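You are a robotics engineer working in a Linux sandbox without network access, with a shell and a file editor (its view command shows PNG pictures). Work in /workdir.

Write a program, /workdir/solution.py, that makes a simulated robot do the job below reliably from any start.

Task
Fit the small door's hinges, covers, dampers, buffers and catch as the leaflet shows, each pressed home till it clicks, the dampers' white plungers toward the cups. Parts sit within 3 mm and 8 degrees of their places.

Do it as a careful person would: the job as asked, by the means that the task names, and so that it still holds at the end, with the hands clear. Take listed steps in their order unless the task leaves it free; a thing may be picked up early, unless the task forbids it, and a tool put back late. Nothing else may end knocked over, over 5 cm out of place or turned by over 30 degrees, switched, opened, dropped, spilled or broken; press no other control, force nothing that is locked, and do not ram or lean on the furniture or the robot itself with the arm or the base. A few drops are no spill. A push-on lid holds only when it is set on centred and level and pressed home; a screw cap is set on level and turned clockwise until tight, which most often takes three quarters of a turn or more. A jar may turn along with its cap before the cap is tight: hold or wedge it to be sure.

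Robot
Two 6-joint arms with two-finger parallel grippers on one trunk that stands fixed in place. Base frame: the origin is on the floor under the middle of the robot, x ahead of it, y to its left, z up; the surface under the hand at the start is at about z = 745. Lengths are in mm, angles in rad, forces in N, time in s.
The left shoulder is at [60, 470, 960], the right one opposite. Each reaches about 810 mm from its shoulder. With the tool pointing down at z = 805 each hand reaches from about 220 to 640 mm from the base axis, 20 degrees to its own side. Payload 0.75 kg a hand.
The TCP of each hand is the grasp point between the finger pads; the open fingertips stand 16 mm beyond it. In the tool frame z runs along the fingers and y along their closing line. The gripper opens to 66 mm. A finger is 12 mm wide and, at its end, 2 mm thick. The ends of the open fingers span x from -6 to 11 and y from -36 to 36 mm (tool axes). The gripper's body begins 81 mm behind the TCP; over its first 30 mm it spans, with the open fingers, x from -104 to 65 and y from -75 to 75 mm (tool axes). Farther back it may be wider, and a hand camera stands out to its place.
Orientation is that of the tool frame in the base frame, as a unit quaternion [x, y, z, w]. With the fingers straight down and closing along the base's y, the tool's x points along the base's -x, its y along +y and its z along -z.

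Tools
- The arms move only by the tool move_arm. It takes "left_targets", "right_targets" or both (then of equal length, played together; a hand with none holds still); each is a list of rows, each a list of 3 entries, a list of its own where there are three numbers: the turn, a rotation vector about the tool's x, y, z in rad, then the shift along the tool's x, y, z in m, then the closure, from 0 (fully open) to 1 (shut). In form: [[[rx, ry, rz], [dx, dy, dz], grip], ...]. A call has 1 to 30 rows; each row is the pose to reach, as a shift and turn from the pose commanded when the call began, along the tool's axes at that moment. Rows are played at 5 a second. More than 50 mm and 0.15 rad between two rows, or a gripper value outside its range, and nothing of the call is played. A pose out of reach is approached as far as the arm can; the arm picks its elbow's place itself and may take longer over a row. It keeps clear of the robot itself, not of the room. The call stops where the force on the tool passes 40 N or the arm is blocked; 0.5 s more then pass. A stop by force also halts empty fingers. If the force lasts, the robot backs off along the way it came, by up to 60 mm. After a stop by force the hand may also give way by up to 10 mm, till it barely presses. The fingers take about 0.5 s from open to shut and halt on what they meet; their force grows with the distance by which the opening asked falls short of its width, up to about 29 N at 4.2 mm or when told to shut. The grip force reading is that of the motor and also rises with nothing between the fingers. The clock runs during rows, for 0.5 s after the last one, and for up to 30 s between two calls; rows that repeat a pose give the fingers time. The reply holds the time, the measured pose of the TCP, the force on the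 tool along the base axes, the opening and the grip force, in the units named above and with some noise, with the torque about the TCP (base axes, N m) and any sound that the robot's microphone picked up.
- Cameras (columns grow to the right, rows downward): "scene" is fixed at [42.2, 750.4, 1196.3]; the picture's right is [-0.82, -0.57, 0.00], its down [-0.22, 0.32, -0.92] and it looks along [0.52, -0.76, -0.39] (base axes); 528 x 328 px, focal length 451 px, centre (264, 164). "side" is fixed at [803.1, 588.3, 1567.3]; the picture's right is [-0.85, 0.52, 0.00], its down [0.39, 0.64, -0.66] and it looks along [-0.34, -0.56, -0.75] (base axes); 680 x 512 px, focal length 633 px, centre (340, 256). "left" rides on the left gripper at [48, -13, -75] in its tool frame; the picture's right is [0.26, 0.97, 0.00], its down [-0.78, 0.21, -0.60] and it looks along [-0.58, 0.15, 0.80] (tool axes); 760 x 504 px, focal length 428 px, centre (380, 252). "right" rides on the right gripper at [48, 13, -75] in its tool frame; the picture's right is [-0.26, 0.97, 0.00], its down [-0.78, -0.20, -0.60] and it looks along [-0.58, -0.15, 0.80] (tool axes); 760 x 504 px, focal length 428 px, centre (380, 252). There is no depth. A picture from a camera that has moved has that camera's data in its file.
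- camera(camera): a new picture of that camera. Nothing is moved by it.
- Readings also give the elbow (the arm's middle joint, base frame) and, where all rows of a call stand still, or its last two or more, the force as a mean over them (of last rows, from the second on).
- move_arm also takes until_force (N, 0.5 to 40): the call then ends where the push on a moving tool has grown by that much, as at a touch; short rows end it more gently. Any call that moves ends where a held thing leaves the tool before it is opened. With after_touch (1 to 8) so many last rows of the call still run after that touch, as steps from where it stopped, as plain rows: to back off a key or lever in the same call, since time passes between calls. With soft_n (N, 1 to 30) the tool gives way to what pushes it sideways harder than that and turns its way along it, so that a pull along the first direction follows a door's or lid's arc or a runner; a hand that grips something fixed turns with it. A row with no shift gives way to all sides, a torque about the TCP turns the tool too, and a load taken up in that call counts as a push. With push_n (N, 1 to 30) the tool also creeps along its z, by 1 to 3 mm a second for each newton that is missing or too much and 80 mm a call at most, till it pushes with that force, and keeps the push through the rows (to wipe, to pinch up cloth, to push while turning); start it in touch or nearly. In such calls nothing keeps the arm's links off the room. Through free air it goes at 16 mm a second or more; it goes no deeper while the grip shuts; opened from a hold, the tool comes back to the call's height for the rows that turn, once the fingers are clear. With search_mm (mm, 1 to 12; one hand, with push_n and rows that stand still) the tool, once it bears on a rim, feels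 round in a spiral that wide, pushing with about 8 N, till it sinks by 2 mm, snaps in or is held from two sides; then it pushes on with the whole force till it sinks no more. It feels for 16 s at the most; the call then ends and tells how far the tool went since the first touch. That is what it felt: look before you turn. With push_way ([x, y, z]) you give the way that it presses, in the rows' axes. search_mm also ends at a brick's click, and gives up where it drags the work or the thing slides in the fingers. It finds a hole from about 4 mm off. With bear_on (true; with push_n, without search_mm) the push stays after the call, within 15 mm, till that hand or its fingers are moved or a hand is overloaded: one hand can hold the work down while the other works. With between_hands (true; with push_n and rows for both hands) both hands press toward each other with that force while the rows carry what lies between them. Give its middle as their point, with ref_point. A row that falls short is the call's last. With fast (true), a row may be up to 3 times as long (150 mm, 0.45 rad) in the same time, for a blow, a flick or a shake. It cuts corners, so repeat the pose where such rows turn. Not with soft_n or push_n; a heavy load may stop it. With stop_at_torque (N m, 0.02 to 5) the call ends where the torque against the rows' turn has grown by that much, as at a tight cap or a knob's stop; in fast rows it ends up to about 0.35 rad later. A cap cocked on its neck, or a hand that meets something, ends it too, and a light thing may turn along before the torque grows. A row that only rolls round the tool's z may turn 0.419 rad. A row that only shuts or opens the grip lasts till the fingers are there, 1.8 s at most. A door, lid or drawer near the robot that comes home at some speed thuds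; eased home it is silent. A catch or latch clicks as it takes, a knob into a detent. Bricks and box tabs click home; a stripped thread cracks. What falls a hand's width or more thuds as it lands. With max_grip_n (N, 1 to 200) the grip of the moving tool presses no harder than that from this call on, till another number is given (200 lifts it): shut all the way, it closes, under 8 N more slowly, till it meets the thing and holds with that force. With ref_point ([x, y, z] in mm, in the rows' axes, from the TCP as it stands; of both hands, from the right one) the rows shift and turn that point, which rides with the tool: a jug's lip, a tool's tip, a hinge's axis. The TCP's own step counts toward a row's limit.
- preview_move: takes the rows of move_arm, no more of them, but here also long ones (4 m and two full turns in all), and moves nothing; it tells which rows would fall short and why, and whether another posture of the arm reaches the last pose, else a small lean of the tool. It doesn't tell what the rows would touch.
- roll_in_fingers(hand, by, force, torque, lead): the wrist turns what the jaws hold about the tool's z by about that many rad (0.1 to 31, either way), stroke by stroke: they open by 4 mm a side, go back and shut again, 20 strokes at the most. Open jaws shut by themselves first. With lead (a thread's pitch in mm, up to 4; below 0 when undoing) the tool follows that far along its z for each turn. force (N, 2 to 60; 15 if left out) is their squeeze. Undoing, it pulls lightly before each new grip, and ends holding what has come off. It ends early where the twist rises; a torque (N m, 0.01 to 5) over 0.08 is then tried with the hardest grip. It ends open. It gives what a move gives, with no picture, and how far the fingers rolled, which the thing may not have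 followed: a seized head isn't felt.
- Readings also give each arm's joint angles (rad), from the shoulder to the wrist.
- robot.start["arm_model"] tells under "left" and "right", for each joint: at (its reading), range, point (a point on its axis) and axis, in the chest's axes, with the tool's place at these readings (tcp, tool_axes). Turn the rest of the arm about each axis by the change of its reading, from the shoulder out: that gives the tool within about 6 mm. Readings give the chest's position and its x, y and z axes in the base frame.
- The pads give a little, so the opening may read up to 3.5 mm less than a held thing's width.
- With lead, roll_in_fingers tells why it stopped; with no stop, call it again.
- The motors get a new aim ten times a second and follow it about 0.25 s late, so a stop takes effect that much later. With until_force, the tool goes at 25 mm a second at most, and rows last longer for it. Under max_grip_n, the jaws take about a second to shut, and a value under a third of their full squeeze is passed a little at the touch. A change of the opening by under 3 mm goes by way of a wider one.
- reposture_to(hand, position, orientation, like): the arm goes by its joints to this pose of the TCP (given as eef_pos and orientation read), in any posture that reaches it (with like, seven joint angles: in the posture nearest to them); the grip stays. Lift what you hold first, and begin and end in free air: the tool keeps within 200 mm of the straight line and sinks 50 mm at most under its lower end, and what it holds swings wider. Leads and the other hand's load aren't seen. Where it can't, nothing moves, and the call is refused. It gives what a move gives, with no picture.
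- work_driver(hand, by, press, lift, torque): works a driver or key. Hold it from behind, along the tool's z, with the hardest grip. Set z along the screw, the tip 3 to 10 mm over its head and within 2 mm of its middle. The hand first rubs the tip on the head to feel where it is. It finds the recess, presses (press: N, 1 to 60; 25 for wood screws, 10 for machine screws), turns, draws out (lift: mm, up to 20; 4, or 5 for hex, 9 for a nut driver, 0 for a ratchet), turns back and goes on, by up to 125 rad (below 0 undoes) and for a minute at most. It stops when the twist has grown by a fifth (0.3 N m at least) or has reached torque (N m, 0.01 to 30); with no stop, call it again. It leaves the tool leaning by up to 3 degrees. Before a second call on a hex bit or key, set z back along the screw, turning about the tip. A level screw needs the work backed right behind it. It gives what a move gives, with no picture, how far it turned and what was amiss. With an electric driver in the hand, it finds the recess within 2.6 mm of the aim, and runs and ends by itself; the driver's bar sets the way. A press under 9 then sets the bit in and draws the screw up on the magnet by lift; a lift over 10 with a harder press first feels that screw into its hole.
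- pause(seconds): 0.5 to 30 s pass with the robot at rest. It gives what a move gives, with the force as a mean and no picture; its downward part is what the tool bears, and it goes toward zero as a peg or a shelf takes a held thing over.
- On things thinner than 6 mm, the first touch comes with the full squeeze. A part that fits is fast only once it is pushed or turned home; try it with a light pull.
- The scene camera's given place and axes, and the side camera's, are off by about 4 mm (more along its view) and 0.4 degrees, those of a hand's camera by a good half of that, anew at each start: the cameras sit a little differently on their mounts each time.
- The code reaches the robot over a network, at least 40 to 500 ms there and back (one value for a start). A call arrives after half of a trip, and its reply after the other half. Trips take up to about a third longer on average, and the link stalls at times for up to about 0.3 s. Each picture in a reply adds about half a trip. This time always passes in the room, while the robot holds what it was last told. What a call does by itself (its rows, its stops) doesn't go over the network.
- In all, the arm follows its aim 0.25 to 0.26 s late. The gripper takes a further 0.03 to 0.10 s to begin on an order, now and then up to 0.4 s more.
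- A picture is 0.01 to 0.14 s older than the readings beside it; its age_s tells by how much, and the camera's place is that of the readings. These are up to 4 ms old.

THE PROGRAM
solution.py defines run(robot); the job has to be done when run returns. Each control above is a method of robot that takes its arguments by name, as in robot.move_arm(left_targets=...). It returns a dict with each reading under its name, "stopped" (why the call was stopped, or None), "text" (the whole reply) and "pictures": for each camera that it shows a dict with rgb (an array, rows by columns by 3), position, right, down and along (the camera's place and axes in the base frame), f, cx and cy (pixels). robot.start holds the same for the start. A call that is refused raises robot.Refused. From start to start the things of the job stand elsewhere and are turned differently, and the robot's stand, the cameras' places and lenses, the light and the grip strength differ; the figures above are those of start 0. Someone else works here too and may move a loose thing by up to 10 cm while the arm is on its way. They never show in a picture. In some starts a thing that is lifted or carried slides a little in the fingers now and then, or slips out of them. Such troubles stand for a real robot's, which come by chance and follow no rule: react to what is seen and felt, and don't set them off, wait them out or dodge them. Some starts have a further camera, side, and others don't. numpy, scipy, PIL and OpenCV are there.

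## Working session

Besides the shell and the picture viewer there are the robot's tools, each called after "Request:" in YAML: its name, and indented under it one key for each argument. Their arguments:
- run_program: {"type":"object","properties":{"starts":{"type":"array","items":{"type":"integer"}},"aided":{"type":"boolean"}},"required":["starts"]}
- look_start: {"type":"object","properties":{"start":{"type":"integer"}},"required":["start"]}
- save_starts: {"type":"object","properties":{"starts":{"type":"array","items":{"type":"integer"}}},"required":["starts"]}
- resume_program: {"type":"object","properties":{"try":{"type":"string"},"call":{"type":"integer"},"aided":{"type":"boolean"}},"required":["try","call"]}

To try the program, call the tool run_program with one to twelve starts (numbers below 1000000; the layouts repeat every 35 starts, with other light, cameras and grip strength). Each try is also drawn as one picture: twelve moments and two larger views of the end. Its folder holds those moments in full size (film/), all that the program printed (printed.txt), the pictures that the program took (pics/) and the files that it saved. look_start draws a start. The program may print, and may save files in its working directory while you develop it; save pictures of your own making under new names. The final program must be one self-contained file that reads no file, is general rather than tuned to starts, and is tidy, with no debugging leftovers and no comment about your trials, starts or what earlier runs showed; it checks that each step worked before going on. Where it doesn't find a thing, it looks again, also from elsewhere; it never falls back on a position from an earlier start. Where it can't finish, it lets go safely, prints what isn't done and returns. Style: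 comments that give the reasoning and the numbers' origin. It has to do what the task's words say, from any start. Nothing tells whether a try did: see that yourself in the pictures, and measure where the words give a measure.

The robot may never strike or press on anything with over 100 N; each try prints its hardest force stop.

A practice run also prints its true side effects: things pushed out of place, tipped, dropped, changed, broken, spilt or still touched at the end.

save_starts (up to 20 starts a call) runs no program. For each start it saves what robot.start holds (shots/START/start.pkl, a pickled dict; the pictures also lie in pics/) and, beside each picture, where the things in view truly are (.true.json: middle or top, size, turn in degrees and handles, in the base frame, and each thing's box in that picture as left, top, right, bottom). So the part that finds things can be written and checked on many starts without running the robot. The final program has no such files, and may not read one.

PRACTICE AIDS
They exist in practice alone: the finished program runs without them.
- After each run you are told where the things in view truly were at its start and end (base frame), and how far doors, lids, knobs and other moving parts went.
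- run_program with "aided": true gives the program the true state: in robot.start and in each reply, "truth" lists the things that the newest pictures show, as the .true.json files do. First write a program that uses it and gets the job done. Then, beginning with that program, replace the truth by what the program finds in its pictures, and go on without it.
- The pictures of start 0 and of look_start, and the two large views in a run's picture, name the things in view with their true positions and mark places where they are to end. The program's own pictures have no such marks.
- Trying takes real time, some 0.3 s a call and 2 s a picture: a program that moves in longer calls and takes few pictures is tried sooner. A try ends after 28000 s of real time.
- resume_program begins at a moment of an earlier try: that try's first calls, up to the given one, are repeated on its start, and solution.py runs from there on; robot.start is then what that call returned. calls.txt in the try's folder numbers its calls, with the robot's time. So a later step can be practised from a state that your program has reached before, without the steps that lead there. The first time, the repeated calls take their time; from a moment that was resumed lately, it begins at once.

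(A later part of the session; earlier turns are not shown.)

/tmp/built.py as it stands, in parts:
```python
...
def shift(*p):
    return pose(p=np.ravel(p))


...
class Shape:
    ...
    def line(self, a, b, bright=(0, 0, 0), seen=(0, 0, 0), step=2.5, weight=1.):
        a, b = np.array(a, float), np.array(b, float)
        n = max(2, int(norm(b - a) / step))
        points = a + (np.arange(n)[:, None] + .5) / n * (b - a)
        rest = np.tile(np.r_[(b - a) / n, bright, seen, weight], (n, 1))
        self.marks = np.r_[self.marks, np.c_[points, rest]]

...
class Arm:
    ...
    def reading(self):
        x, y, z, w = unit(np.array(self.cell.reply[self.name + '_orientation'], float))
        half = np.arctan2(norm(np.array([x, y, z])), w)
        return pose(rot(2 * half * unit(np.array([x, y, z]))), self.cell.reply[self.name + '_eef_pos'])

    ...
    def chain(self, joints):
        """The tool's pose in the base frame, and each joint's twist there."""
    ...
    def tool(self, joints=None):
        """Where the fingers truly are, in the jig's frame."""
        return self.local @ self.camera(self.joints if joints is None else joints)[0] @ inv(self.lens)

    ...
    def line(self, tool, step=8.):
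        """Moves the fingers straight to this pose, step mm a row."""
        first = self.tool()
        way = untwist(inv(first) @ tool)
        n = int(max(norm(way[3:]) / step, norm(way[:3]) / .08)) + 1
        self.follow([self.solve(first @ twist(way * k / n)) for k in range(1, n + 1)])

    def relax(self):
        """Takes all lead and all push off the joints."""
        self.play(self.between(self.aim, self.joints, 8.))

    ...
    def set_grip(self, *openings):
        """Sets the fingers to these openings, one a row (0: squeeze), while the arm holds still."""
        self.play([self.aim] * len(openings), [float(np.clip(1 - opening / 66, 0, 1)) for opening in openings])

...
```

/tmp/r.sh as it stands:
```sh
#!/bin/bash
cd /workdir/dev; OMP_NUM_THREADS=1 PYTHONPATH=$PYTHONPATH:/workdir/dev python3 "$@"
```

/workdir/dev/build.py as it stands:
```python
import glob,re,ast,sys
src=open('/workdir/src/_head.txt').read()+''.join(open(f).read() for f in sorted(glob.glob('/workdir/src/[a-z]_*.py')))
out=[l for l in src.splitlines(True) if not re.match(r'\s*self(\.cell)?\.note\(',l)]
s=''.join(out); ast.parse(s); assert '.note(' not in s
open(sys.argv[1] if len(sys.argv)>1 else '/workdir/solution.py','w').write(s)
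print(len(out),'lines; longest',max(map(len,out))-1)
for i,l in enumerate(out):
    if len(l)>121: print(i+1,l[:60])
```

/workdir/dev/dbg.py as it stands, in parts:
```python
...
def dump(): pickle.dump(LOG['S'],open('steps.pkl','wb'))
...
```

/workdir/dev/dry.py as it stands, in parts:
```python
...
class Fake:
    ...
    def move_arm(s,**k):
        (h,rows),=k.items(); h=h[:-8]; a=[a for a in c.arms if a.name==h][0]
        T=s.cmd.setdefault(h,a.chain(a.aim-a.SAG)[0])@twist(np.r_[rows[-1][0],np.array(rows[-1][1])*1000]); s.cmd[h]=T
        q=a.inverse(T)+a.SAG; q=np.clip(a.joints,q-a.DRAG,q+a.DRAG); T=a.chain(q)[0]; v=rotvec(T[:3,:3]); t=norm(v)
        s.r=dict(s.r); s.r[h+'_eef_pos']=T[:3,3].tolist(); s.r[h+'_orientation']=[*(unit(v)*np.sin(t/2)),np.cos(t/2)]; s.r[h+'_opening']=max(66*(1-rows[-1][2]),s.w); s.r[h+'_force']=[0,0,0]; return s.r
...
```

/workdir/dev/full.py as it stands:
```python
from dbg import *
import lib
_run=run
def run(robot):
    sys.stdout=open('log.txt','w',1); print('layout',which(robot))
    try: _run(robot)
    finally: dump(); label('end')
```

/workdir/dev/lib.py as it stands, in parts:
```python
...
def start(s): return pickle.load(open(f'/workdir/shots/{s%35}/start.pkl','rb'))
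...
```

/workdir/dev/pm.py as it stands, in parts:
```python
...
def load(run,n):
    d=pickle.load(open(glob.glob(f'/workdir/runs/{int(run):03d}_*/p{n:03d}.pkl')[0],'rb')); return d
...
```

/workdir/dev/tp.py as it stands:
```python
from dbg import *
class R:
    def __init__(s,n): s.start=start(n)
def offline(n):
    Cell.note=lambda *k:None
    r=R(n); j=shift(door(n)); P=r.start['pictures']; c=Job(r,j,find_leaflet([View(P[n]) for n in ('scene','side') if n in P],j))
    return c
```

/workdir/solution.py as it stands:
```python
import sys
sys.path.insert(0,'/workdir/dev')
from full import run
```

```bash
cd /workdir; cp -r src src_v7; python3 dev/build.py; cat src/_head.txt; cat src/f_plan.py
```

```text
2173 lines; longest 123
1930         """The easiest way to set shut fingertips on this po
1966         # Pressed on the far side of its top, the part slide
"""Fits the small door's hinges, covers, dampers, buffers and catch, in the leaflet's order.

The fixed cameras find the jig. From then on, every picture from a hand is located on the jig's
edges, which also teaches each arm how far its readings are off. A survey finds the loose parts.
For each seat, a planner picks the part, the arm and the grasp, with stops on the table where a
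part has to be turned over or handed across. The part is measured in the fingers, steered into
its seat and pressed till it clicks; one that has not clicked is pressed with the shut fingertips.
Each step is checked, and after a setback the hands are freed and the part is looked for anew.

Lengths are in mm and forces in N; poses are 4 x 4 matrices in the jig's frame unless said otherwise.
"""


# ---------------------------------------------------------------- planning

def finger_points(opening):
    points = []
    for back in np.r_[0:12:2, 12:30:3, 30:78:8]:
        x0, x1, inner, outer = finger_section(FINGER_TIP - back)
        points += [(x, opening / 2 + y, FINGER_TIP - back) for x in np.linspace(x0, x1, 5) for y in (inner, outer)]
    points = np.r_[points, [(x, opening / 2 + y, z) for x, z in ((28.5, -52), (20, -41)) for y in (5, 18, 30)]]
    return np.r_[points, points * [1, -1, 1]]


# The gripper's body as the task gives it, the camera in front of it and the wrist behind it.
BODY = Shape()
for size in ((-104, 65, -75, 75, -111, -81), (40, 62, -25, 25, -81, -70), (-50, 45, -45, 45, -230, -111)):
    BODY.solid(box(*size))
BODY_POINTS = np.array([(x, y, -81) for x in np.linspace(-104, 65, 13) for y in np.linspace(-75, 75, 11)
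                        if x in (-104, 65) or abs(y) == 75 or abs(y) < 1] +
                       list(np.vstack(BODY.solids)) + list(box(-104, 45, -45, 45, -150, -150)))


class Part:
    def __init__(self, kind, T):
        self.kind, self.pose = kind, T
        self.lost = self.fast = False      # not where it was last seen; snapped into a seat
        self.pokes = 0                     # how often it has been pressed since it was put down
        self.refusals = 0                  # how often it stood in its seat and could not be pressed home
        self.rakes = 0                     # how often it has been dragged nearer
        self.shifts = 0                    # how often it was to be moved out of another part's way

    @property
    def middle(self):
        return apply(self.pose, self.kind.middle)


class Relief:
    """Height map (1 mm cells) of the robot's platform, the jig, the leaflet and these parts."""

    CORNER, SIZE = np.array([-450, -650]), np.array([900, 1300])

    def __init__(self, jig, leaflet, parts):
        heights = np.full(self.SIZE, TABLE, 'f4')
        x, y = np.ogrid[:self.SIZE[0], :self.SIZE[1]]
        x, y = x + self.CORNER[0], y + self.CORNER[1]
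        # The robot's own platform and its arms' stands, as preview_move shows them.
        ahead, aside = (row[0] * x + row[1] * y + row[3] for row in jig[:2])
        heights[ahead < 236] = 850 - jig[2, 3]
        heights[(ahead < 225) & (np.abs(np.abs(aside) - 470) < 115)] = 970 - jig[2, 3]
        for x0, x1, y0, y1, _, top in JIG_BOXES:
            (i, j), (k, l) = np.round([[x0, y0], [x1, y1]] - self.CORNER).astype(int)
            heights[i:k + 1, j:l + 1] = np.maximum(heights[i:k + 1, j:l + 1], top)
        for hx, hy, r, floor in WIDE_HOLES:
            heights[np.hypot(x - hx, np.abs(y) - hy) < r - .5] = floor
        # The card, 8 mm larger all round for the doubt in its place, and its stand behind it.
        x, y = x - leaflet[0, 3], y - leaflet[1, 3]
        c, s = leaflet[1, 1], -leaflet[0, 1]
        behind, aside = c * x + s * y + 8, np.abs(c * y - s * x)
        heights = np.maximum(heights, TABLE + np.minimum(behind * 1.73, 275) * (aside < 218) * (behind < 225))
        for part in parts:
            points = apply(part.pose, part.kind.skin)
            np.maximum.at(heights, self.cells(points), points[:, 2])
        self.widened = {0: heights.astype('f4')}

    def cells(self, points):
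        cell = np.clip((points[..., :2] - self.CORNER + .5).astype(int), 0, self.SIZE - 1)
        return cell[..., 0], cell[..., 1]

    def gap(self, points, margin):
        """The least height of each set of points over all that lies within margin mm sideways."""
        if margin not in self.widened:
            form = cv2.MORPH_RECT if margin > 6 else cv2.MORPH_ELLIPSE
            self.widened[margin] = cv2.dilate(self.widened[0], cv2.getStructuringElement(form, (2 * margin + 1,) * 2))
        return (points[..., 2] - self.widened[margin][self.cells(points)]).min(-1)


class Grasps:
    """The ways to hold a kind of part: tool poses in its frame, with their widths and costs.

    A family gives the closing line, the width there, the point to pinch, how far
    the tips may reach past it, its cost, and the most that the tool may lean from
    the part's upright when seating it (None: only good for turning it over).
    """

    ASKEW = np.arange(-4, 5)      # in steps of 5 degrees

    def __init__(self, *families):
        tools, rows, neighbours = [], [], []
        for across, width, point, depths, cost, most in families:
            order = np.arange(72 * 2 * len(depths))
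            neighbours.append(len(tools) + np.array([np.roll(order, k * 2 * len(depths)) for k in self.ASKEW]))
            for pitch, flip, depth in itertools.product(np.arange(-180, 180, 5), (1, -1), depths):
                way = turn(across, pitch) @ (X if across[2] else -Z)
                R = frame(way, np.cross(flip * across, way))
                tools.append(pose(R, point + depth * way - R @ NIP))
                rows.append((width, cost + .3 * (max(depths) - depth), most is not None and abs(pitch) <= most))
        self.tools = np.array(tools)
        self.widths, self.costs, self.seating = np.array(rows).T
        self.neighbours = np.hstack(neighbours)      # the same grasps, swung by ASKEW about the closing line


GRASPS = {
    HINGE: Grasps((Y, 17.7, (-20, 0, 18), (4,), 0, 45), (Y, 17.7, (-34, 0, 18), (4,), 1, 45),
                  (Y, 17.7, (-55, 0, 18), (4,), 3, None), (Z, 13.8, (-38, 0, 19), (3,), 3, None)),
    COVER: Grasps(*[(X, 16.8, (0, y, 3.6), (-.8, 0, .8, 1.6), 0, 35) for y in (-20, 20)],
                  *[(X, 16.8, (0, y, .6), (0, 1.5), 2, None) for y in (-20, 20)], (Z, 6.3, (0, 0, 2.4), (3,), 3, None)),
    DAMPER: Grasps((Y, 24.4, (0, 0, 6), (1, 4), 0, 55), (X, 52, (6, 0, 7.2), (1, 3), 2, None)),
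    BUFFER: Grasps((Y, 13.5, (0, 0, 4.4), (1, 2, 3), 0, 55)),
    CATCH: Grasps((Y, 20.5, (0, 0, 4), (.5, 1.5, 2.5), 0, 55))}


# A loose part is light, so shutting fingers turn it till it lies flat on their pads: the hand
# may come skewed to it, about the tool's x or z. These are such skews, with their costs.
SKEWS = [(shift(NIP - 2 * Z) @ pose(turn(X, x) @ turn(Z, z)) @ shift(2 * Z - NIP), 3 + np.hypot(x, z) / 5)
         for x, z in [(15, 0), (-15, 0), (30, 0), (-30, 0), (0, 22), (0, -22), *itertools.product((18, -18), repeat=2)]]


def likenesses(kind, T):
    """The poses that are as good as T."""
    if kind.axial and abs(T[2, 2]) < .99:      # begin with the y axis level
        T = pose(frame(T[:3, 2], Z), T[:3, 3])
    return np.array([T @ pose(turn(Z, yaw)) for yaw in range(0, 360 if kind.axial else 1, 10)])


def aligned(kind, seat, T):
    """Of the poses that a part may have in this seat, the one nearest to T."""
    if kind.axial:
        return pose(turn(unit(np.cross(T[:3, 2], Z)), angle(T[:3, 2], Z)) @ T[:3, :3], seat[:3, 3])
    return seat


def posture_cost(arm, tools, least=.02):
    """What it costs the arm to hold the tool so (a stack of poses); infinite within least rad of its limits.

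    The hand's height scatters by about 1 mm over the elbow's bend (rad), so a stretched arm costs more.
    So does a pose that was tried before: it would not be wanted again, had it worked.
    """
    joints = arm.solve(tools)
    room = arm.room(joints)
    lean = np.degrees(np.arccos(np.clip(-tools[..., 2, 2], -1, 1)))
    cost = (lean / 40) ** 2 + 1.5 * np.exp(-np.abs(room) / .12) + (.5 / np.maximum(joints[..., 2], .3)) ** 3
    for tried in arm.tried:
        cost += 2 * np.exp(-np.square((tools - tried)[..., :3, :] / [.6, .6, .6, 25]).sum((-1, -2)))
    return np.where((room > least) & (lean < 62 - 200 * least), cost, np.inf)


def crowding_cost(relief, tools, widths):
    """What it costs to have the hand there, shut and opened a little; infinite where it would touch."""
    cost = np.where(relief.gap(apply(tools, BODY_POINTS), 8) > 5, 0, np.inf)
    for width in np.unique(widths):
        i = np.nonzero((widths == width) & np.isfinite(cost))[0]
        points = apply(tools[i], finger_points(width + 4))
        for margin, gap, price in ((1, .7, np.inf), (1, 1.3, .4), (1, 2, .5), (3, .7, 2.5), (5, .7, 1)):
            cost[i] += np.where(relief.gap(points, margin) < gap, price, 0)
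    return cost


def grasp_costs(arm, kind, T, relief, wanted, skew):
    """For each wanted grasp of a part at T: its least cost, and the tool's pose for that."""
    grasps = GRASPS[kind]
    tools = likenesses(kind, T)[:, None] @ (grasps.tools @ skew)
    costs = np.full(tools.shape[:2], np.inf)
    i = np.nonzero((tools[..., 2, 2] < -.5) & (np.abs(tools[..., 2, 1]) < .84) & wanted)
    costs[i] = posture_cost(arm, tools[i]) + 6 * tools[i][:, 2, 1] ** 2
    i = np.nonzero(np.isfinite(costs))
    costs[i] += np.where(arm.room(arm.solve(shift(0, 0, 25) @ tools[i])) > 0, 0, np.inf)
    costs[i] += crowding_cost(relief, tools[i], grasps.widths[i[1]])
    return costs.min(0), tools[costs.argmin(0), np.arange(len(grasps.tools))]


def arm_balls(arm, joints):
    """Balls (middles in the jig's frame, radii) that contain the forearm and the hand."""
    tool = arm.tool(joints)
    hand = apply(tool, np.array([(0, 0, -5), (0, 0, -45), (0, 0, -105), (-70, 0, -105), (0, 0, -190)]))
    slope = np.sin(joints[1])
    elbow = apply(arm.to_jig, arm.shoulder + arm.links[0] * np.array(
        [slope * np.cos(joints[0]), slope * np.sin(joints[0]), np.cos(joints[1])]))
    return np.r_[hand, np.linspace(hand[-1], elbow, 5)[1:]], np.array([40, 60, 85, 50, 55, 50, 50, 50, 55])


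def balls_gap(first, second):
    return (norm(first[0][:, None] - second[0]) - first[1][:, None] - second[1]).min()
```

Request:
run_program:
  starts: [130,131]

```text
start 130: the program ran to its end; ended at 1072 s after 698 calls; force stops 0; side effects: none; picture: runs/027_start130/film.png
truly, at the start (base frame, mm): press-in hinge middle [414.0, 312.0, 770.0], turned 3.0 degrees; press-in hinge middle [400.0, -335.0, 770.0], turned -179.0 degrees; cup cover middle [570.0, 225.0, 768.0], turned -90.0 degrees; cup cover middle [570.0, -265.0, 768.0], turned -90.0 degrees; hinge damper middle [646.0, 278.0, 767.0], turned -127.0 degrees; hinge damper middle [552.0, -431.0, 755.0], turned 20.0 degrees; door buffer middle [510.0, 395.0, 754.0], turned 103.0 degrees; door buffer middle [698.0, -321.0, 752.0], turned -85.0 degrees; magnet catch middle [530.0, -286.0, 766.0], turned -40.0 degrees; door jig board middle [520.0, -20.0, 763.0], turned -90.0 degrees; small cabinet door middle [553.0, -20.0, 766.0], turned -90.0 degrees
truly, at the end (base frame, mm): press-in hinge middle [451.0, 90.0, 785.0], turned -90.0 degrees; press-in hinge middle [451.0, -130.0, 785.0], turned -90.0 degrees; cup cover middle [494.0, 90.0, 780.0], turned -91.0 degrees; cup cover middle [494.0, -131.0, 780.0], turned -90.0 degrees; hinge damper middle [442.0, 90.0, 805.0], turned -90.0 degrees; hinge damper middle [442.0, -130.0, 805.0], turned -90.0 degrees; door buffer middle [627.0, 135.0, 777.0], turned 18.0 degrees; door buffer middle [627.0, -175.0, 777.0], turned 113.0 degrees; magnet catch middle [627.0, -20.0, 776.0], turned 16.0 degrees
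All parts are home.

start 131: the program ran to its end; ended at 1044 s after 691 calls; force stops 0; side effects: none; picture: runs/027_start131/film.png
truly, at the start (base frame, mm): press-in hinge middle [394.0, 200.0, 762.0], turned 99.0 degrees; press-in hinge middle [351.0, -327.0, 764.0], turned -77.0 degrees; cup cover middle [570.0, 225.0, 768.0], turned -90.0 degrees; cup cover middle [570.0, -265.0, 768.0], turned -90.0 degrees; hinge damper middle [371.0, 69.0, 760.0], turned -41.0 degrees; hinge damper middle [652.0, -349.0, 767.0], turned -15.0 degrees; door buffer middle [581.0, 324.0, 766.0], turned -108.0 degrees; door buffer middle [648.0, -295.0, 766.0], turned -24.0 degrees; magnet catch middle [648.0, -228.0, 766.0], turned -80.0 degrees; door jig board middle [520.0, -20.0, 763.0], turned -90.0 degrees; small cabinet door middle [553.0, -20.0, 766.0], turned -90.0 degrees
truly, at the end (base frame, mm): press-in hinge middle [450.0, 90.0, 785.0], turned -90.0 degrees; press-in hinge middle [451.0, -130.0, 785.0], turned -90.0 degrees; cup cover middle [493.0, 90.0, 780.0], turned -90.0 degrees; cup cover middle [494.0, -130.0, 780.0], turned -91.0 degrees; hinge damper middle [441.0, 90.0, 805.0], turned -90.0 degrees; hinge damper middle [442.0, -129.0, 805.0], turned -89.0 degrees; door buffer middle [627.0, -174.0, 777.0], turned -75.0 degrees; magnet catch middle [626.0, -19.0, 776.0], turned -98.0 degrees
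All parts are home.
```

View /workdir/runs/027_start131/film.png

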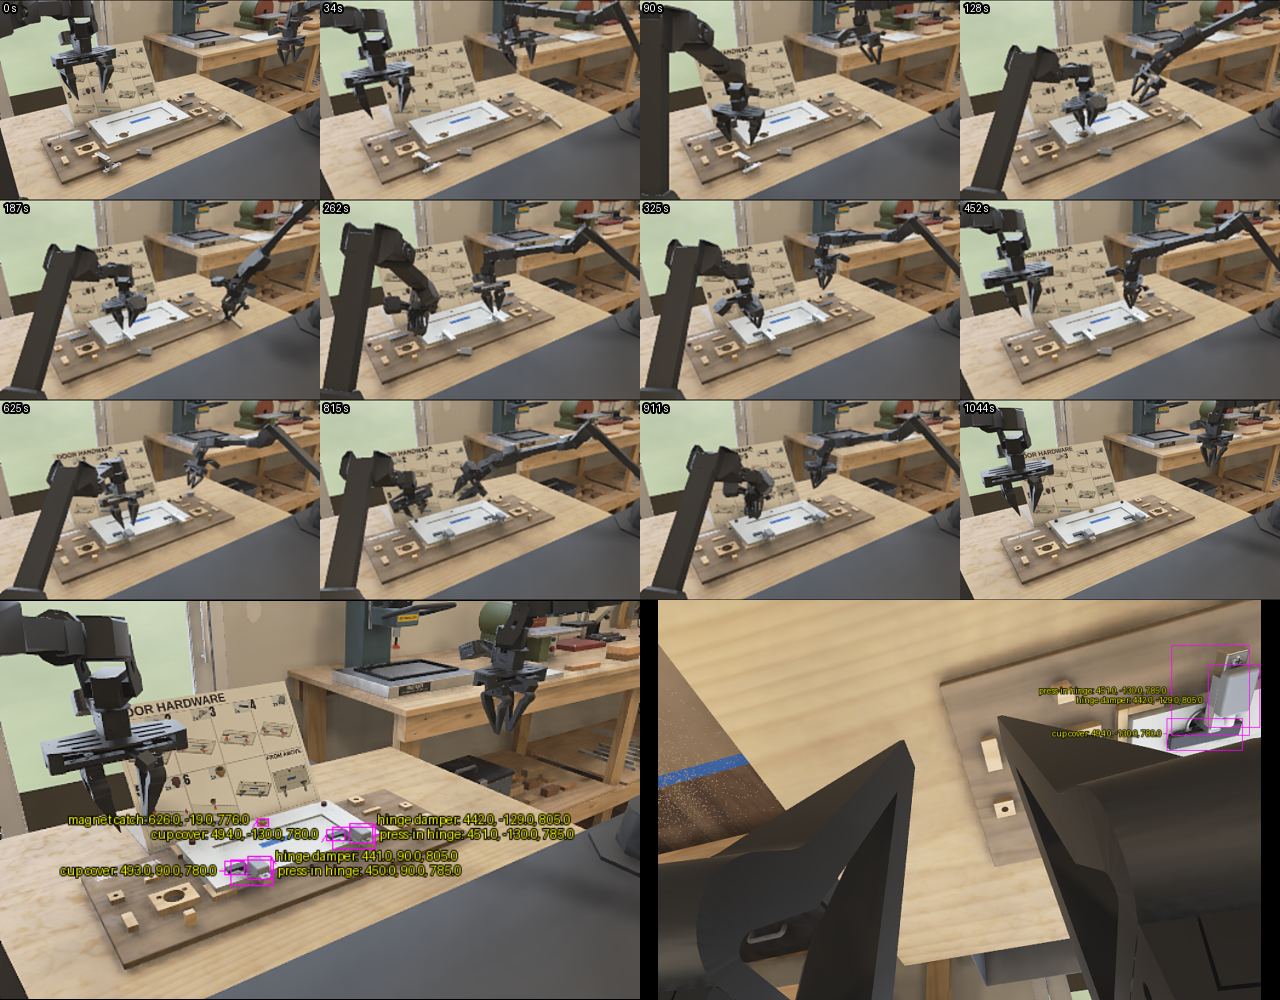

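```bash
cd /workdir; cp solution.py fallback_027.py; ls runs/027_start131 runs/027_start131/film; grep -n -B14 -A25 "pop" runs/026_start84/log.txt | cut -c1-170 | head -120
```

```text
runs/027_start131:
calls.txt
film
film.png
pics
printed.txt
solution.py

runs/027_start131/film:
00_0s.png
01_34s.png
02_90s.png
03_128s.png
04_187s.png
05_262s.png
06_325s.png
07_452s.png
08_625s.png
09_815s.png
10_911s.png
11_1044s.png
317-     low -1.3 [ 0.39 -0.59] [ 0.   0.1 -0.1] F [ 0.5 -0.5  0.5] u [-2 16  6 -2 -3 -2]
318-     low -1.5 [-0.03 -0.53] [-0.1  0.1 -0.1] F [-1.6  1.5  0.2] u [-1 15  6 -3  2 -1]
319-     low 3.0 [-0.03 -0.53] [-0.1  0.1 -0.1] F [-1.6  1.5  0.2] u [-1 15  6 -3  2 -1]
320-     low 2.8 [-0.08 -0.46] [-0.1 -0.  -0.1] F [-1.4  0.8  0.6] u [ 2 17  6 -1 -3 -2]
321-     low 2.5 [ 0.29 -0.48] [ 0.   0.1 -0.1] F [ 0.8 -1.   0.6] u [ 2 20  4  1 -3 -1]
322-     low 1.0 [ 0.   -0.36] [ 0.   0.1 -0.1] F [ 0.7 -1.3  0.5] u [ 2 20  2  1 -3  0]
323-     low -0.4 [-0.17 -0.18] [0.1 0.1 0. ] F [ 1.8 -2.   0.2] u [ 2 22  6  3 -3 -1]
324-     low 2.4 [-0.17 -0.18] [0.1 0.1 0. ] F [ 1.8 -2.   0.2] u [ 2 22  6  3 -3 -1]
325-     low 1.9 [-0.37 -0.08] [0.1 0.1 0. ] F [ 1.5 -0.6  1.3] u [ 2 22  5  3 -3 -1]
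326-     low 0.3 [-0.46  0.35] [ 0.1  0.1 -0. ] F [-1.3  0.4  0.9] u [ 2 22  6  3 -3  2]
327-     prs 1.5 sank 0.89 F [-1.6  1.   3.3] at [-118.73  110.58   27.25] 23.4
328-   >> ['heard: snap']
329-     prs 2.0 sank 0.89 F [ 0.1 -2.   4.3] at [-118.6   110.26   26.37] 23.4
330- * inserted damper 0 True {'snap'} [-0.6   0.26  0.07] deg [-0.1  0.   0. ]
331:   >> ['heard: pop']
332-  look 57 left damper 1 left 198 0.78 res [-0.04 -0.   -0.16] [-0.29  0.37 -0.03]
333-  look 58 left damper 1 right 189 0.86 res [ 0.01 -0.05 -0.04] [-0.26 -0.01 -0.09]
334-  look 59 left damper 1 left 221 0.75 res [ 0.08 -0.02 -0.06] [-0.1  -0.27 -0.18]
335-  look 60 left damper 1 left 333 0.89 res [-0.06  0.02  0.05] [0.18 0.4  0.59]
336-  look 61 left damper 1 left 229 0.85 res [-0.03  0.08  0.11] [ 0.4  -0.18 -0.09]
337- * not seated? 0.33 [-0.94 -0.03 -0.72] deg [3.  1.6 2.1]
338- * located damper 0.51 [46. 51. 51.] [ 14.7 174.9] [-119.98  110.98   25.63] deg [  1.2 174.9  -0.6]
339-setback: the damper is not where it was
340-== left hinge 2 calls 306 cpu 61
341-  look 62 left hinge 2 left 350 0.91 res [-0.01  0.03 -0.01] [0.07 0.22 0.01]
342-  look 63 left hinge 2 left 357 0.86 res [-0.02 -0.05 -0.05] [-0.12  0.09  0.02]
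343-  look 64 left hinge 2 left 291 0.76 res [-0.03 -0.01 -0.04] [-0.02  0.1   0.03]
344-  look 65 left hinge 2 left 257 0.85 res [-0.04  0.    0.02] [ 0.11  0.01 -0.11]
345-  look 66 left hinge 2 left 220 0.84 res [-0.05 -0.06 -0.02] [-0.07  0.02 -0.13]
346-  look 67 left hinge 2 left 214 0.8 res [-0.04  0.01 -0.02] [ 0.02  0.04 -0.08]
347-  look 68 left hinge 2 left 348 0.86 res [0.   0.03 0.01] [-0.04  0.28  0.09]
348- * slid? 336.3588970578439 0.7079952023962879 (np.float64(341.47057340851063), np.float64(0.7134285089840213)) [-0.42  0.45  0.13] deg [-0.   0.  -0.1]
349-  look 69 left hinge 2 left 336 0.71 res [-0.02  0.01 -0.02] [-0.01  0.15  0.19]
350-  look 70 left hinge 2 right 310 0.91 res [-0.05 -0.04  0.05] [-0.2   0.35  0.15]
351-  look 71 left hinge 2 right 419 0.87 res [ 0.03 -0.03  0.01] [-0.17 -0.06 -0.02]
352-  look 72 left hinge 2 right 297 0.84 res [-0.06  0.02 -0.  ] [0.07 0.19 0.09]
353-  look 73 left hinge 2 right 235 0.77 res [-0.05 -0.02  0.  ] [-0.05  0.14  0.07]
354-  look 74 left hinge 2 right 244 0.82 res [-0.15 -0.02  0.04] [-0.03  0.39  0.04]
355-  look 75 left hinge 2 right 279 0.89 res [-0.06 -0.06 -0.01] [-0.18  0.15 -0.06]
356- * survey [('damper', [-160.0, -387.0, -19.0]), ('hinge', [-103.0, 110.0, 7.0]), ('hinge', [-103.0, -110.0, 8.0]), ('cover', [-61.0, -110.0, 5.0]), ('cover', [-60.0, 
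```

```bash
cd /workdir; sed -n 300,312p runs/026_start84/calls.txt | cut -c1-250; for d in runs/023_* runs/026_*; do grep -H -B2 "'heard: .*pop" $d/log.txt | grep -v "low \|prs " | cut -c1-150| sed 's/runs.//;s/.log.txt//' ; done | head -90
```

```text
300 461.3 s camera
301 464.9 s move_arm
302 465.1 s camera
303 470.1 s move_arm
304 471.8 s move_arm
305 472.0 s camera
306 473.9 s move_arm
307 477.1 s move_arm
308 477.3 s camera
309 478.4 s move_arm
310 479.2 s move_arm
311 480.2 s move_arm
312 481.2 s move_arm
023_start71- * inserted buffer 0 True {'snap'} [ 0.27 -0.2   0.11] deg [ 0.3 -0.3  0.2]
023_start71:   >> ['heard: pop']
023_start73- * inserted cover 0 True {'snap'} [1.27 0.77 0.84] deg [-0.1  0.5  0. ]
023_start73:   >> ['heard: pop']
--
023_start73- * inserted buffer 0 True {'snap'} [-0.29  0.24  0.29] deg [ 0.1 -0.2 -0.2]
023_start73:   >> ['heard: pop']
--
023_start73- * inserted catch 0 True {'snap'} [ 0.85 -0.38  0.18] deg [-0.  -0.3 -0.1]
023_start73:   >> ['heard: pop']
023_start76- * inserted buffer 0 True {'snap'} [0.25 0.26 0.93] deg [0.1 0.1 0.1]
023_start76:   >> ['heard: pop']
023_start77- * inserted buffer 0 True {'snap'} [ 0.37 -0.19 -0.69] deg [-0.3 -0.3  0. ]
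023_start77:   >> ['heard: pop']
023_start79- * inserted damper 0 True {'snap'} [-0.15  0.21  0.29] deg [-0.2 -0.1 -0.2]
023_start79:   >> ['heard: pop']
023_start80- * inserted cover 0 True {'snap'} [-0.41 -0.04  0.54] deg [-0.2  0.1  0.1]
023_start80:   >> ['heard: pop']
026_start84- * inserted damper 0 True {'snap'} [-0.6   0.26  0.07] deg [-0.1  0.   0. ]
026_start84:   >> ['heard: pop']
026_start92- * inserted damper 0 True {'snap'} [ 0.03 -0.36 -0.06] deg [0.1 0.2 0.2]
026_start92:   >> ['heard: pop']
--
026_start92- * inserted buffer 0 True {'snap'} [ 0.05 -0.13  0.13] deg [-0.2  0.1 -0.2]
026_start92:   >> ['heard: pop']
--
026_start92- * inserted buffer 0 True {'snap'} [-0.08  0.19  1.28] deg [-0.3 -0.2  0.2]
026_start92:   >> ['heard: pop']
```

```bash
mkdir -p /tmp/a; cat > /tmp/a/pop1.py <<'E'
from tp import *
import glob,re
c=offline(0); A={a.name:a for a in c.arms}
rows=[]
for d in sorted(glob.glob('/workdir/runs/023_*')+glob.glob('/workdir/runs/026_*')):
    S=pickle.load(open(d+'/steps.pkl','rb')); L=open(d+'/log.txt').read().split('\n')
    lab='';pops={}
    for i,l in enumerate(L):
        if l.startswith('=='): lab=' '.join(l.split()[1:-4])
        if '* inserted' in l and 'snap' in l: pops[lab]='pop' in L[i+1]
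    for lab,p in pops.items():
        T=[s for s in S if s[1]==lab]
        idx=[i for i,s in enumerate(T) if s[2]==4 and np.allclose(s[4],s[5])]
        if not idx: continue
        i=idx[-1]; a=A[T[i][0]]
        pos=lambda q:a.chain(q)[0][:3,3]
        d1=pos(T[i][6])-pos(T[i][3]); d2=pos(T[i+1][6])-pos(T[i+1][3]); d3=pos(T[i+2][6])-pos(T[i+2][3])
        rows.append((lab.split()[-2] if 'catch' not in lab else 'catch',p,d[-9:],T[i-1][7],d1,T[i][7],d2,T[i+1][7],d3))
for k in ('hinge','cover','damper','buffer','catch'):
    R=[r for r in rows if r[0]==k]
    print(k,len(R),sum(r[1] for r in R))
    for r in R:
        if r[1]: print('  POP',r[2],*[np.round(x,1) for x in r[3:]])
    N=np.array([np.r_[r[3:]] for r in R if not r[1]])
    print('  mean',N.mean(0).round(1).reshape(-1,3).tolist()); print('  sd  ',N.std(0).round(1).reshape(-1,3).tolist())
    print('  min dz1',np.sort(N[:,5])[:6].round(1),'max',np.sort(N[:,5])[-3:].round(1),'dz2',np.sort(N[:,11])[:4].round(1))
E
/tmp/r.sh /tmp/a/pop1.py
```

```text
mkdir: cannot create directory ‘/tmp/a’: File exists
bash: /tmp/a/pop1.py: Not a directory
python3.13: can't open file '/tmp/a/pop1.py': [Errno 20] Not a directory
```

```bash
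mkdir -p /tmp/s; cat > /tmp/s/pop1.py <<'E'
from tp import *
import glob,re
c=offline(0); A={a.name:a for a in c.arms}
rows=[]
for d in sorted(glob.glob('/workdir/runs/023_*')+glob.glob('/workdir/runs/026_*')):
    S=pickle.load(open(d+'/steps.pkl','rb')); L=open(d+'/log.txt').read().split('\n')
    lab='';pops={}
    for i,l in enumerate(L):
        if l.startswith('=='): lab=' '.join(l.split()[1:-4])
        if '* inserted' in l and 'snap' in l: pops[lab]='pop' in L[i+1]
    for lab,p in pops.items():
        T=[s for s in S if s[1]==lab]
        idx=[i for i,s in enumerate(T) if s[2]==4 and np.allclose(s[4],s[5])]
        if not idx: continue
        i=idx[-1]; a=A[T[i][0]]
        pos=lambda q:a.chain(q)[0][:3,3]
        d1=pos(T[i][6])-pos(T[i][3]); d2=pos(T[i+1][6])-pos(T[i+1][3]); d3=pos(T[i+2][6])-pos(T[i+2][3])
        rows.append((lab.split()[-2] if 'catch' not in lab else 'catch',p,d[-9:],T[i-1][7],d1,T[i][7],d2,T[i+1][7],d3))
for k in ('hinge','cover','damper','buffer','catch'):
    R=[r for r in rows if r[0]==k]
    print(k,len(R),sum(r[1] for r in R))
    for r in R:
        if r[1]: print('  POP',r[2],*[np.round(x,1) for x in r[3:]])
    N=np.array([np.r_[r[3:]] for r in R if not r[1]])
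    print('  mean',N.mean(0).round(1).reshape(-1,3).tolist()); print('  sd  ',N.std(0).round(1).reshape(-1,3).tolist())
    print('  min dz1',np.sort(N[:,5])[:6].round(1),'max',np.sort(N[:,5])[-3:].round(1),'dz2',np.sort(N[:,11])[:4].round(1))
E
/tmp/r.sh /tmp/s/pop1.py
```

```text
hinge 48 0
  mean [[-0.4, 0.5, 5.2], [-0.7, -0.1, -2.7], [-0.4, 0.3, 1.0], [0.1, -0.1, 0.2], [-0.1, 0.1, -0.2], [0.1, -0.1, 24.5]]
  sd   [[2.5, 2.2, 1.9], [1.0, 1.1, 3.1], [0.9, 0.9, 0.8], [0.8, 0.9, 1.4], [2.0, 1.9, 0.6], [1.1, 0.9, 2.4]]
  min dz1 [-9.8 -9.8 -8.6 -8.2 -7.9 -7. ] max [0.3 0.5 1.3] dz2 [-3.7 -2.6 -1.8 -1.1]
cover 45 2
  POP 3_start73 [0.5 0.8 9.6] [-0.4 -0.1 -0. ] [0.4 0.  0.4] [-1.  -1.2 -0.3] [-2.3 -0.8  0. ] [ 0.8  0.9 25.3]
  POP 3_start80 [-0.5 -0.3 -0.9] [-1.3 -1.4 -2.3] [ 0.3 -0.3  1.9] [-1.2 -0.5  0. ] [ 0.3  0.1 -1.1] [-1.1 -0.7 27.5]
  mean [[-0.0, -0.3, 3.9], [0.0, 0.1, -0.8], [-0.1, -0.1, 1.5], [-0.1, -0.1, 0.1], [-0.2, -0.4, 0.1], [0.0, 0.0, 24.6]]
  sd   [[1.9, 1.4, 4.3], [0.8, 0.7, 0.6], [0.8, 0.6, 1.3], [0.6, 0.6, 1.1], [1.9, 1.2, 1.5], [1.2, 0.9, 1.8]]
  min dz1 [-2.3 -1.9 -1.9 -1.8 -1.5 -1.4] max [0.1 0.1 0.1] dz2 [-2.7 -2.5 -0.8 -0.6]
damper 44 3
  POP 3_start79 [ 1.4 -4.   4.5] [-1.3  3.  -5.7] [ 0.1 -1.2  1.4] [-0.7  1.1 -0.2] [-0.2 -0.1 -0.3] [ 0.2  1.9 23.9]
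  POP 6_start84 [ 0.1 -2.   4.3] [-1.   2.3 -5.6] [-1.   1.   0.9] [-0.2  0.7  1.1] [-1.6  1.9 -0.4] [ 0.2  0.5 27.2]
  POP 6_start92 [2.  4.  7.4] [-0.7 -1.2 -0.9] [1.4 2.4 2.2] [-1.6 -1.9 -2.6] [ 0.8  2.2 -1.1] [-2.1 -2.  23.2]
  mean [[0.3, 0.2, 4.6], [-0.7, -0.1, -2.2], [-0.2, 0.1, 1.1], [-0.1, -0.2, 0.1], [-0.4, -0.2, -0.3], [0.1, -0.1, 25.2]]
  sd   [[1.6, 1.7, 2.6], [0.8, 0.9, 1.9], [0.8, 0.8, 0.7], [0.7, 0.9, 0.9], [1.6, 1.6, 0.5], [0.9, 1.1, 1.8]]
  min dz1 [-6.4 -6.1 -5.7 -5.5 -4.9 -4.7] max [0.1 0.2 0.2] dz2 [-4.2 -0.4 -0.4 -0.3]
buffer 20 6
  POP 3_start71 [ 2.2 -1.1  6.8] [ 0.1  0.  -0.1] [-0.3  0.1  0.3] [-2.9  3.  -1.1] [ 1.6  0.5 -0.7] [-2.3  3.2 21.9]
  POP 3_start73 [-2.4  2.4  2.8] [-0.9 -1.8 -0.6] [-3.6  2.9  4.1] [-0.3 -1.4  0.2] [ 2.4 -1.5 -0.1] [-1.6  0.5 20.9]
  POP 3_start76 [ 1.1  0.6 10.6] [0.1 0.  0.3] [-0.9 -0.5  1.6] [-0.1  0.  -0. ] [2.2 0.5 2.5] [-2.1 -1.9 21.4]
  POP 3_start77 [-1.5  1.  10. ] [-1.1 -2.1  0.4] [-2.3  0.8  7. ] [-0.1 -0.1  0.2] [-1.3  1.5 -0.3] [-0.6  0.6 20.6]
  POP 6_start92 [-4.9  4.   8.1] [ 1.3 -0.4  0.4] [-2.7  2.3  5.7] [-0.4 -0.7 -0.2] [ 1.7 -1.9  4.1] [-2.8  0.9 18. ]
  POP 6_start92 [1.8 1.1 2.8] [-0.4  0.1 -0.5] [-0.5 -0.1  6.6] [-0.1  0.   0.2] [0.8 1.3 1.9] [-0.8 -1.6 23.6]
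  mean [[-1.1, 0.1, 4.1], [-0.2, -0.1, -0.2], [-1.1, -0.3, 2.5], [0.1, 0.2, 0.4], [0.2, 0.7, 0.3], [-0.0, 0.2, 24.1]]
  sd   [[2.1, 1.5, 2.1], [0.4, 0.7, 0.6], [1.8, 1.1, 2.5], [0.7, 0.5, 1.3], [2.7, 1.8, 1.1], [1.0, 1.0, 2.9]]
  min dz1 [-1.3 -0.9 -0.7 -0.7 -0.7 -0.2] max [0.2 0.2 1.1] dz2 [-0.8 -0.3 -0.3 -0. ]
catch 9 1
  POP 3_start73 [-0.7 -0.9 13. ] [0.3 0.3 0.4] [2.7 2.1 1.6] [-0.5  0.5  0.8] [ 1.8  0.6 -0.6] [-0.3  1.4 24.6]
  mean [[-1.5, -1.2, 5.5], [-0.3, 0.4, -0.5], [-1.7, -1.4, 5.1], [0.8, 0.5, 2.2], [1.3, 0.7, 1.3], [-0.2, -0.5, 21.8]]
  sd   [[3.2, 3.0, 3.1], [0.9, 1.0, 1.3], [1.5, 1.3, 2.5], [1.1, 0.6, 3.3], [3.9, 2.8, 1.8], [1.2, 1.6, 3.5]]
  min dz1 [-3.6 -0.9 -0.4 -0.2 -0.1 -0.1] max [-0.1  0.5  1.2] dz2 [-0.3 -0.1 -0.   0.2]
```

```bash
cd /workdir; cat > /tmp/s/pop2.py <<'E'
from tp import *
import glob,re
for d in sorted(glob.glob('/workdir/runs/023_*')+glob.glob('/workdir/runs/026_*')):
    S=pickle.load(open(d+'/steps.pkl','rb')); L=open(d+'/log.txt').read().split('\n')
    C=[l.split() for l in open(d+'/calls.txt') if l[0].isdigit()]
    lab=''
    for i,l in enumerate(L):
        if l.startswith('=='): lab=' '.join(l.split()[1:-4])
        if '* inserted' in l and 'snap' in l and 'pop' in L[i+1]:
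            T=[s for s in S if s[1]==lab]
            i=[i for i,s in enumerate(T) if s[2]==4 and np.allclose(s[4],s[5])][-1]
            t=T[i-1][8]
            print(d[-11:],lab,T[i][0],t,[c for c in C if abs(float(c[1])-t)<.06])
E
/tmp/r.sh /tmp/s/pop2.py; head -3 runs/026_start84/calls.txt
cat > solution.py <<'E'
import json, numpy as np
def run(robot):
    cfg=json.load(open('/workdir/dev/exp.json')); h=cfg['hand']; r=robot.start
    p0=np.array(r[h+'_eef_pos'])
    def show(tag,r): print(tag,r['time_s'],(np.array(r[h+'_eef_pos'])-p0).round(1),r[h+'_force'],r[h+'_opening'],r[h+'_gripper_force'],r['text'].partition('heard:')[2].split('\n')[0],r['stopped'] or '')
    show('start',r); o=r[h+'_opening']
    for step in cfg['steps']:
        if step=='pause': show('pause',robot.pause(seconds=1.5))
        else: show(step,robot.move_arm(**{h+'_targets':[[[0,0,0],[0,0,0],1. if g is None else float(np.clip(1-(o+g)/66,0,1))] for g in step]}))
E
echo '{"hand":"left","steps":["pause",[0],[3],[9],[9]]}' > dev/exp.json
```

```text
023_start71 right buffer 1 right 726.2 [['548', '726.2', 's', 'move_arm']]
023_start73 right cover 1 right 378.0 [['250', '378.0', 's', 'move_arm']]
023_start73 left buffer 2 left 874.1 [['573', '874.1', 's', 'move_arm']]
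023_start73 catch 1 right 1242.1 [['805', '1242.1', 's', 'move_arm']]
023_start76 right buffer 1 right 1296.6 [['774', '1296.6', 's', 'move_arm']]
023_start77 left buffer 1 left 843.3 [['564', '843.3', 's', 'move_arm']]
023_start79 left damper 1 left 819.0 [['446', '819.0', 's', 'move_arm']]
023_start80 right cover 1 right 460.9 [['340', '460.9', 's', 'move_arm']]
026_start84 left damper 1 left 531.0 [['353', '531.0', 's', 'move_arm']]
026_start92 left damper 1 right 739.5 [['458', '739.5', 's', 'move_arm']]
026_start92 left buffer 2 left 1331.3 [['804', '1331.3', 's', 'move_arm']]
026_start92 right buffer 2 right 1545.2 [['931', '1545.2', 's', 'move_arm']]
1 6.7 s move_arm
2 9.5 s move_arm
3 9.6 s camera
```

Request:
resume_program:
  try: "026_start84"
  call: 353

```text
start 84: the program ran to its end; ended at 538 s after 5 calls; force stops 0; side effects: none; picture: runs/028_start84/film.png
truly, at the start (base frame, mm): press-in hinge middle [396.0, 71.0, 770.0], turned -168.0 degrees; press-in hinge middle [520.0, -445.0, 759.0], turned -95.0 degrees; cup cover middle [570.0, 175.0, 768.0], turned -90.0 degrees; cup cover middle [570.0, -315.0, 768.0], turned -90.0 degrees; hinge damper middle [409.0, 330.0, 755.0], turned -34.0 degrees; hinge damper middle [393.0, -457.0, 757.0], turned -121.0 degrees; door buffer middle [441.0, 144.0, 766.0], turned 28.0 degrees; door buffer middle [625.0, -420.0, 766.0], turned 149.0 degrees; magnet catch middle [422.0, -183.0, 766.0], turned -34.0 degrees; door jig board middle [520.0, -70.0, 763.0], turned -90.0 degrees; small cabinet door middle [553.0, -70.0, 766.0], turned -90.0 degrees
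truly, at the end (base frame, mm): press-in hinge middle [449.0, 41.0, 785.0], turned -90.0 degrees; press-in hinge middle [449.0, -179.0, 785.0], turned -90.0 degrees; cup cover middle [492.0, 42.0, 780.0], turned -90.0 degrees; cup cover middle [491.0, -178.0, 780.0], turned -90.0 degrees; hinge damper middle [440.0, 41.0, 805.0], turned -90.0 degrees; hinge damper middle [393.0, -457.0, 757.0], turned -121.0 degrees; door buffer middle [441.0, 145.0, 766.0], turned 28.0 degrees; door buffer middle [624.0, -419.0, 766.0], turned 149.0 degrees; magnet catch middle [470.0, -551.0, 754.0], turned 121.0 degrees; door jig board middle [519.0, -69.0, 763.0], turned -90.0 degrees; small cabinet door middle [552.0, -69.0, 766.0], turned -90.0 degrees; door leaflet middle [795.0, -61.0, 878.0], turned -88.0 degrees
start 531.0 [0. 0. 0.] [-0.7, -0.5, 2.7] 23.4 32.4  snap 
pause 533.2 [ 0.  -0.1  0. ] [-0.7, 0.1, 3.4] 23.4 32.5  
[0] 534.5 [-1.5  1.4 -4.9] [-1.9, 1.0, 0.1] 24.2 3.8  
[3] 535.9 [-1.6  2.1 -5.5] [-1.4, 0.1, -0.1] 26.3 0.4  
[9] 537.0 [-1.4  3.2 -6.1] [0.0, 0.0, 1.4] 32.5 0.0  
[9] 537.8 [-1.3  3.3 -6.3] [0.6, -0.9, 1.0] 32.5 0.1
```

```bash
cd /workdir; cat > dev/exp_pop.py <<'E'
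from tp import *
import json
def run(robot):
    cfg=json.load(open('/workdir/dev/exp.json')); n=int(os.getcwd().split('start')[-1].split('_')[0])
    d,t=cfg['cases'][str(n)]
    S=pickle.load(open(f'/workdir/runs/{d}_start{n}/steps.pkl','rb')); s=[s for s in S if abs(s[8]-robot.start['time_s'])<.3][0]
    c=offline(n%35); c.robot=robot; c.reply=robot.start; arm=[a for a in c.arms if a.name==s[0]][0]; arm.aim=s[5]; arm.grip=1.
    h=arm.name; p0=np.array(robot.start[h+'_eef_pos']); T0=arm.reading()
    def call(name,**kw):
        r=c.reply=getattr(robot,name)(**kw)
        print(sys._getframe(2).f_code.co_name,len(kw.get(h+'_targets',[])),(np.array(r[h+'_eef_pos'])-p0).round(1),'tool',(inv(T0)@arm.reading())[:3,3].round(1),r[h+'_force'],r[h+'_opening'],r['text'].partition('heard:')[2].split('\n')[0],r['stopped'] or '')
        return r
    c.call=call
    exec(cfg['code'])
E
printf "import sys\nsys.path.insert(0,'/workdir/dev')\nfrom exp_pop import run\n" > solution.py
cat > /tmp/s/cfg.py <<'E'
import json,sys
json.dump(dict(cases={'84':('026',0),'92':('026',0),'71':('023',0),'73':('023',0),'76':('023',0),'77':('023',0),'79':('023',0),'80':('023',0)},code=sys.stdin.read()),open('/workdir/dev/exp.json','w'))
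E
python3 /tmp/s/cfg.py <<'E'
arm.set_grip(*(arm.opening + np.array([0, 3, 9, 9])))
arm.relax()
arm.line(shift(0, 0, 25) @ arm.tool(), 6)
E
```

```text
(no output)
```

Request:
resume_program:
  try: "026_start84"
  call: 353

```text
start 84: the program ran to its end; ended at 538 s after 3 calls; force stops 0; side effects: none; picture: runs/029_start84/film.png
truly, at the start (base frame, mm): press-in hinge middle [396.0, 71.0, 770.0], turned -168.0 degrees; press-in hinge middle [520.0, -445.0, 759.0], turned -95.0 degrees; cup cover middle [570.0, 175.0, 768.0], turned -90.0 degrees; cup cover middle [570.0, -315.0, 768.0], turned -90.0 degrees; hinge damper middle [409.0, 330.0, 755.0], turned -34.0 degrees; hinge damper middle [393.0, -457.0, 757.0], turned -121.0 degrees; door buffer middle [441.0, 144.0, 766.0], turned 28.0 degrees; door buffer middle [625.0, -420.0, 766.0], turned 149.0 degrees; magnet catch middle [422.0, -183.0, 766.0], turned -34.0 degrees; door jig board middle [520.0, -70.0, 763.0], turned -90.0 degrees; small cabinet door middle [553.0, -70.0, 766.0], turned -90.0 degrees
truly, at the end (base frame, mm): press-in hinge middle [448.0, 41.0, 781.0], turned -90.0 degrees; press-in hinge middle [449.0, -179.0, 785.0], turned -90.0 degrees; cup cover middle [491.0, 41.0, 781.0], turned -91.0 degrees; cup cover middle [492.0, -179.0, 780.0], turned -90.0 degrees; hinge damper middle [437.0, 42.0, 802.0], turned -90.0 degrees; hinge damper middle [393.0, -457.0, 757.0], turned -121.0 degrees; door buffer middle [441.0, 144.0, 766.0], turned 28.0 degrees; door buffer middle [624.0, -420.0, 766.0], turned 149.0 degrees; magnet catch middle [470.0, -551.0, 754.0], turned 121.0 degrees; door jig board middle [520.0, -70.0, 763.0], turned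 -90.0 degrees; small cabinet door middle [552.0, -69.0, 766.0], turned -90.0 degrees; door leaflet middle [795.0, -61.0, 878.0], turned -88.0 degrees
play 4 [-1.1  3.2 -5.6] tool [2.6 2.9 5.3] [-0.8, 2.3, 0.0] 32.2  pop, pop 
play 2 [-1.3  3.2 -2.5] tool [2.  3.  2.2] [-2.6, 2.9, -0.9] 32.2  
play 8 [-0.6  4.1 23.4] tool [ -4.6   5.  -22.8] [0.9, -1.0, -0.5] 32.2
```

```bash
cd /workdir; python3 /tmp/s/cfg.py <<'E'
arm.set_grip(*(arm.opening + np.array([10, 10])))
arm.relax()
arm.line(shift(0, 0, 25) @ arm.tool(), 6)
E
```

```text
(no output)
```

Request:
resume_program:
  try: "026_start84"
  call: 353

```text
start 84: the program ran to its end; ended at 537 s after 3 calls; force stops 0; side effects: none; picture: runs/030_start84/film.png
truly, at the start (base frame, mm): press-in hinge middle [396.0, 71.0, 770.0], turned -168.0 degrees; press-in hinge middle [520.0, -445.0, 759.0], turned -95.0 degrees; cup cover middle [570.0, 175.0, 768.0], turned -90.0 degrees; cup cover middle [570.0, -315.0, 768.0], turned -90.0 degrees; hinge damper middle [409.0, 330.0, 755.0], turned -34.0 degrees; hinge damper middle [393.0, -457.0, 757.0], turned -121.0 degrees; door buffer middle [441.0, 144.0, 766.0], turned 28.0 degrees; door buffer middle [625.0, -420.0, 766.0], turned 149.0 degrees; magnet catch middle [422.0, -183.0, 766.0], turned -34.0 degrees; door jig board middle [520.0, -70.0, 763.0], turned -90.0 degrees; small cabinet door middle [553.0, -70.0, 766.0], turned -90.0 degrees
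truly, at the end (base frame, mm): press-in hinge middle [449.0, 40.0, 785.0], turned -90.0 degrees; press-in hinge middle [449.0, -180.0, 785.0], turned -90.0 degrees; cup cover middle [492.0, 40.0, 780.0], turned -90.0 degrees; cup cover middle [492.0, -180.0, 780.0], turned -90.0 degrees; hinge damper middle [440.0, 40.0, 805.0], turned -90.0 degrees; hinge damper middle [393.0, -457.0, 757.0], turned -121.0 degrees; door buffer middle [441.0, 144.0, 766.0], turned 28.0 degrees; door buffer middle [624.0, -420.0, 766.0], turned 149.0 degrees; magnet catch middle [470.0, -551.0, 754.0], turned 121.0 degrees; door jig board middle [520.0, -70.0, 763.0], turned -90.0 degrees; small cabinet door middle [552.0, -70.0, 766.0], turned -90.0 degrees; door leaflet middle [795.0, -61.0, 878.0], turned -88.0 degrees
play 2 [-1.1  2.6 -5.1] tool [2.4 2.3 4.8] [-0.8, 2.3, 0.0] 33.5  
play 2 [-1.4  3.6 -3.6] tool [2.4 3.4 3.3] [-2.4, 2.7, -1.0] 33.5  
play 8 [-1.5  4.6 21.9] tool [ -3.3   5.4 -21.5] [-1.8, 2.6, -1.1] 33.5
```

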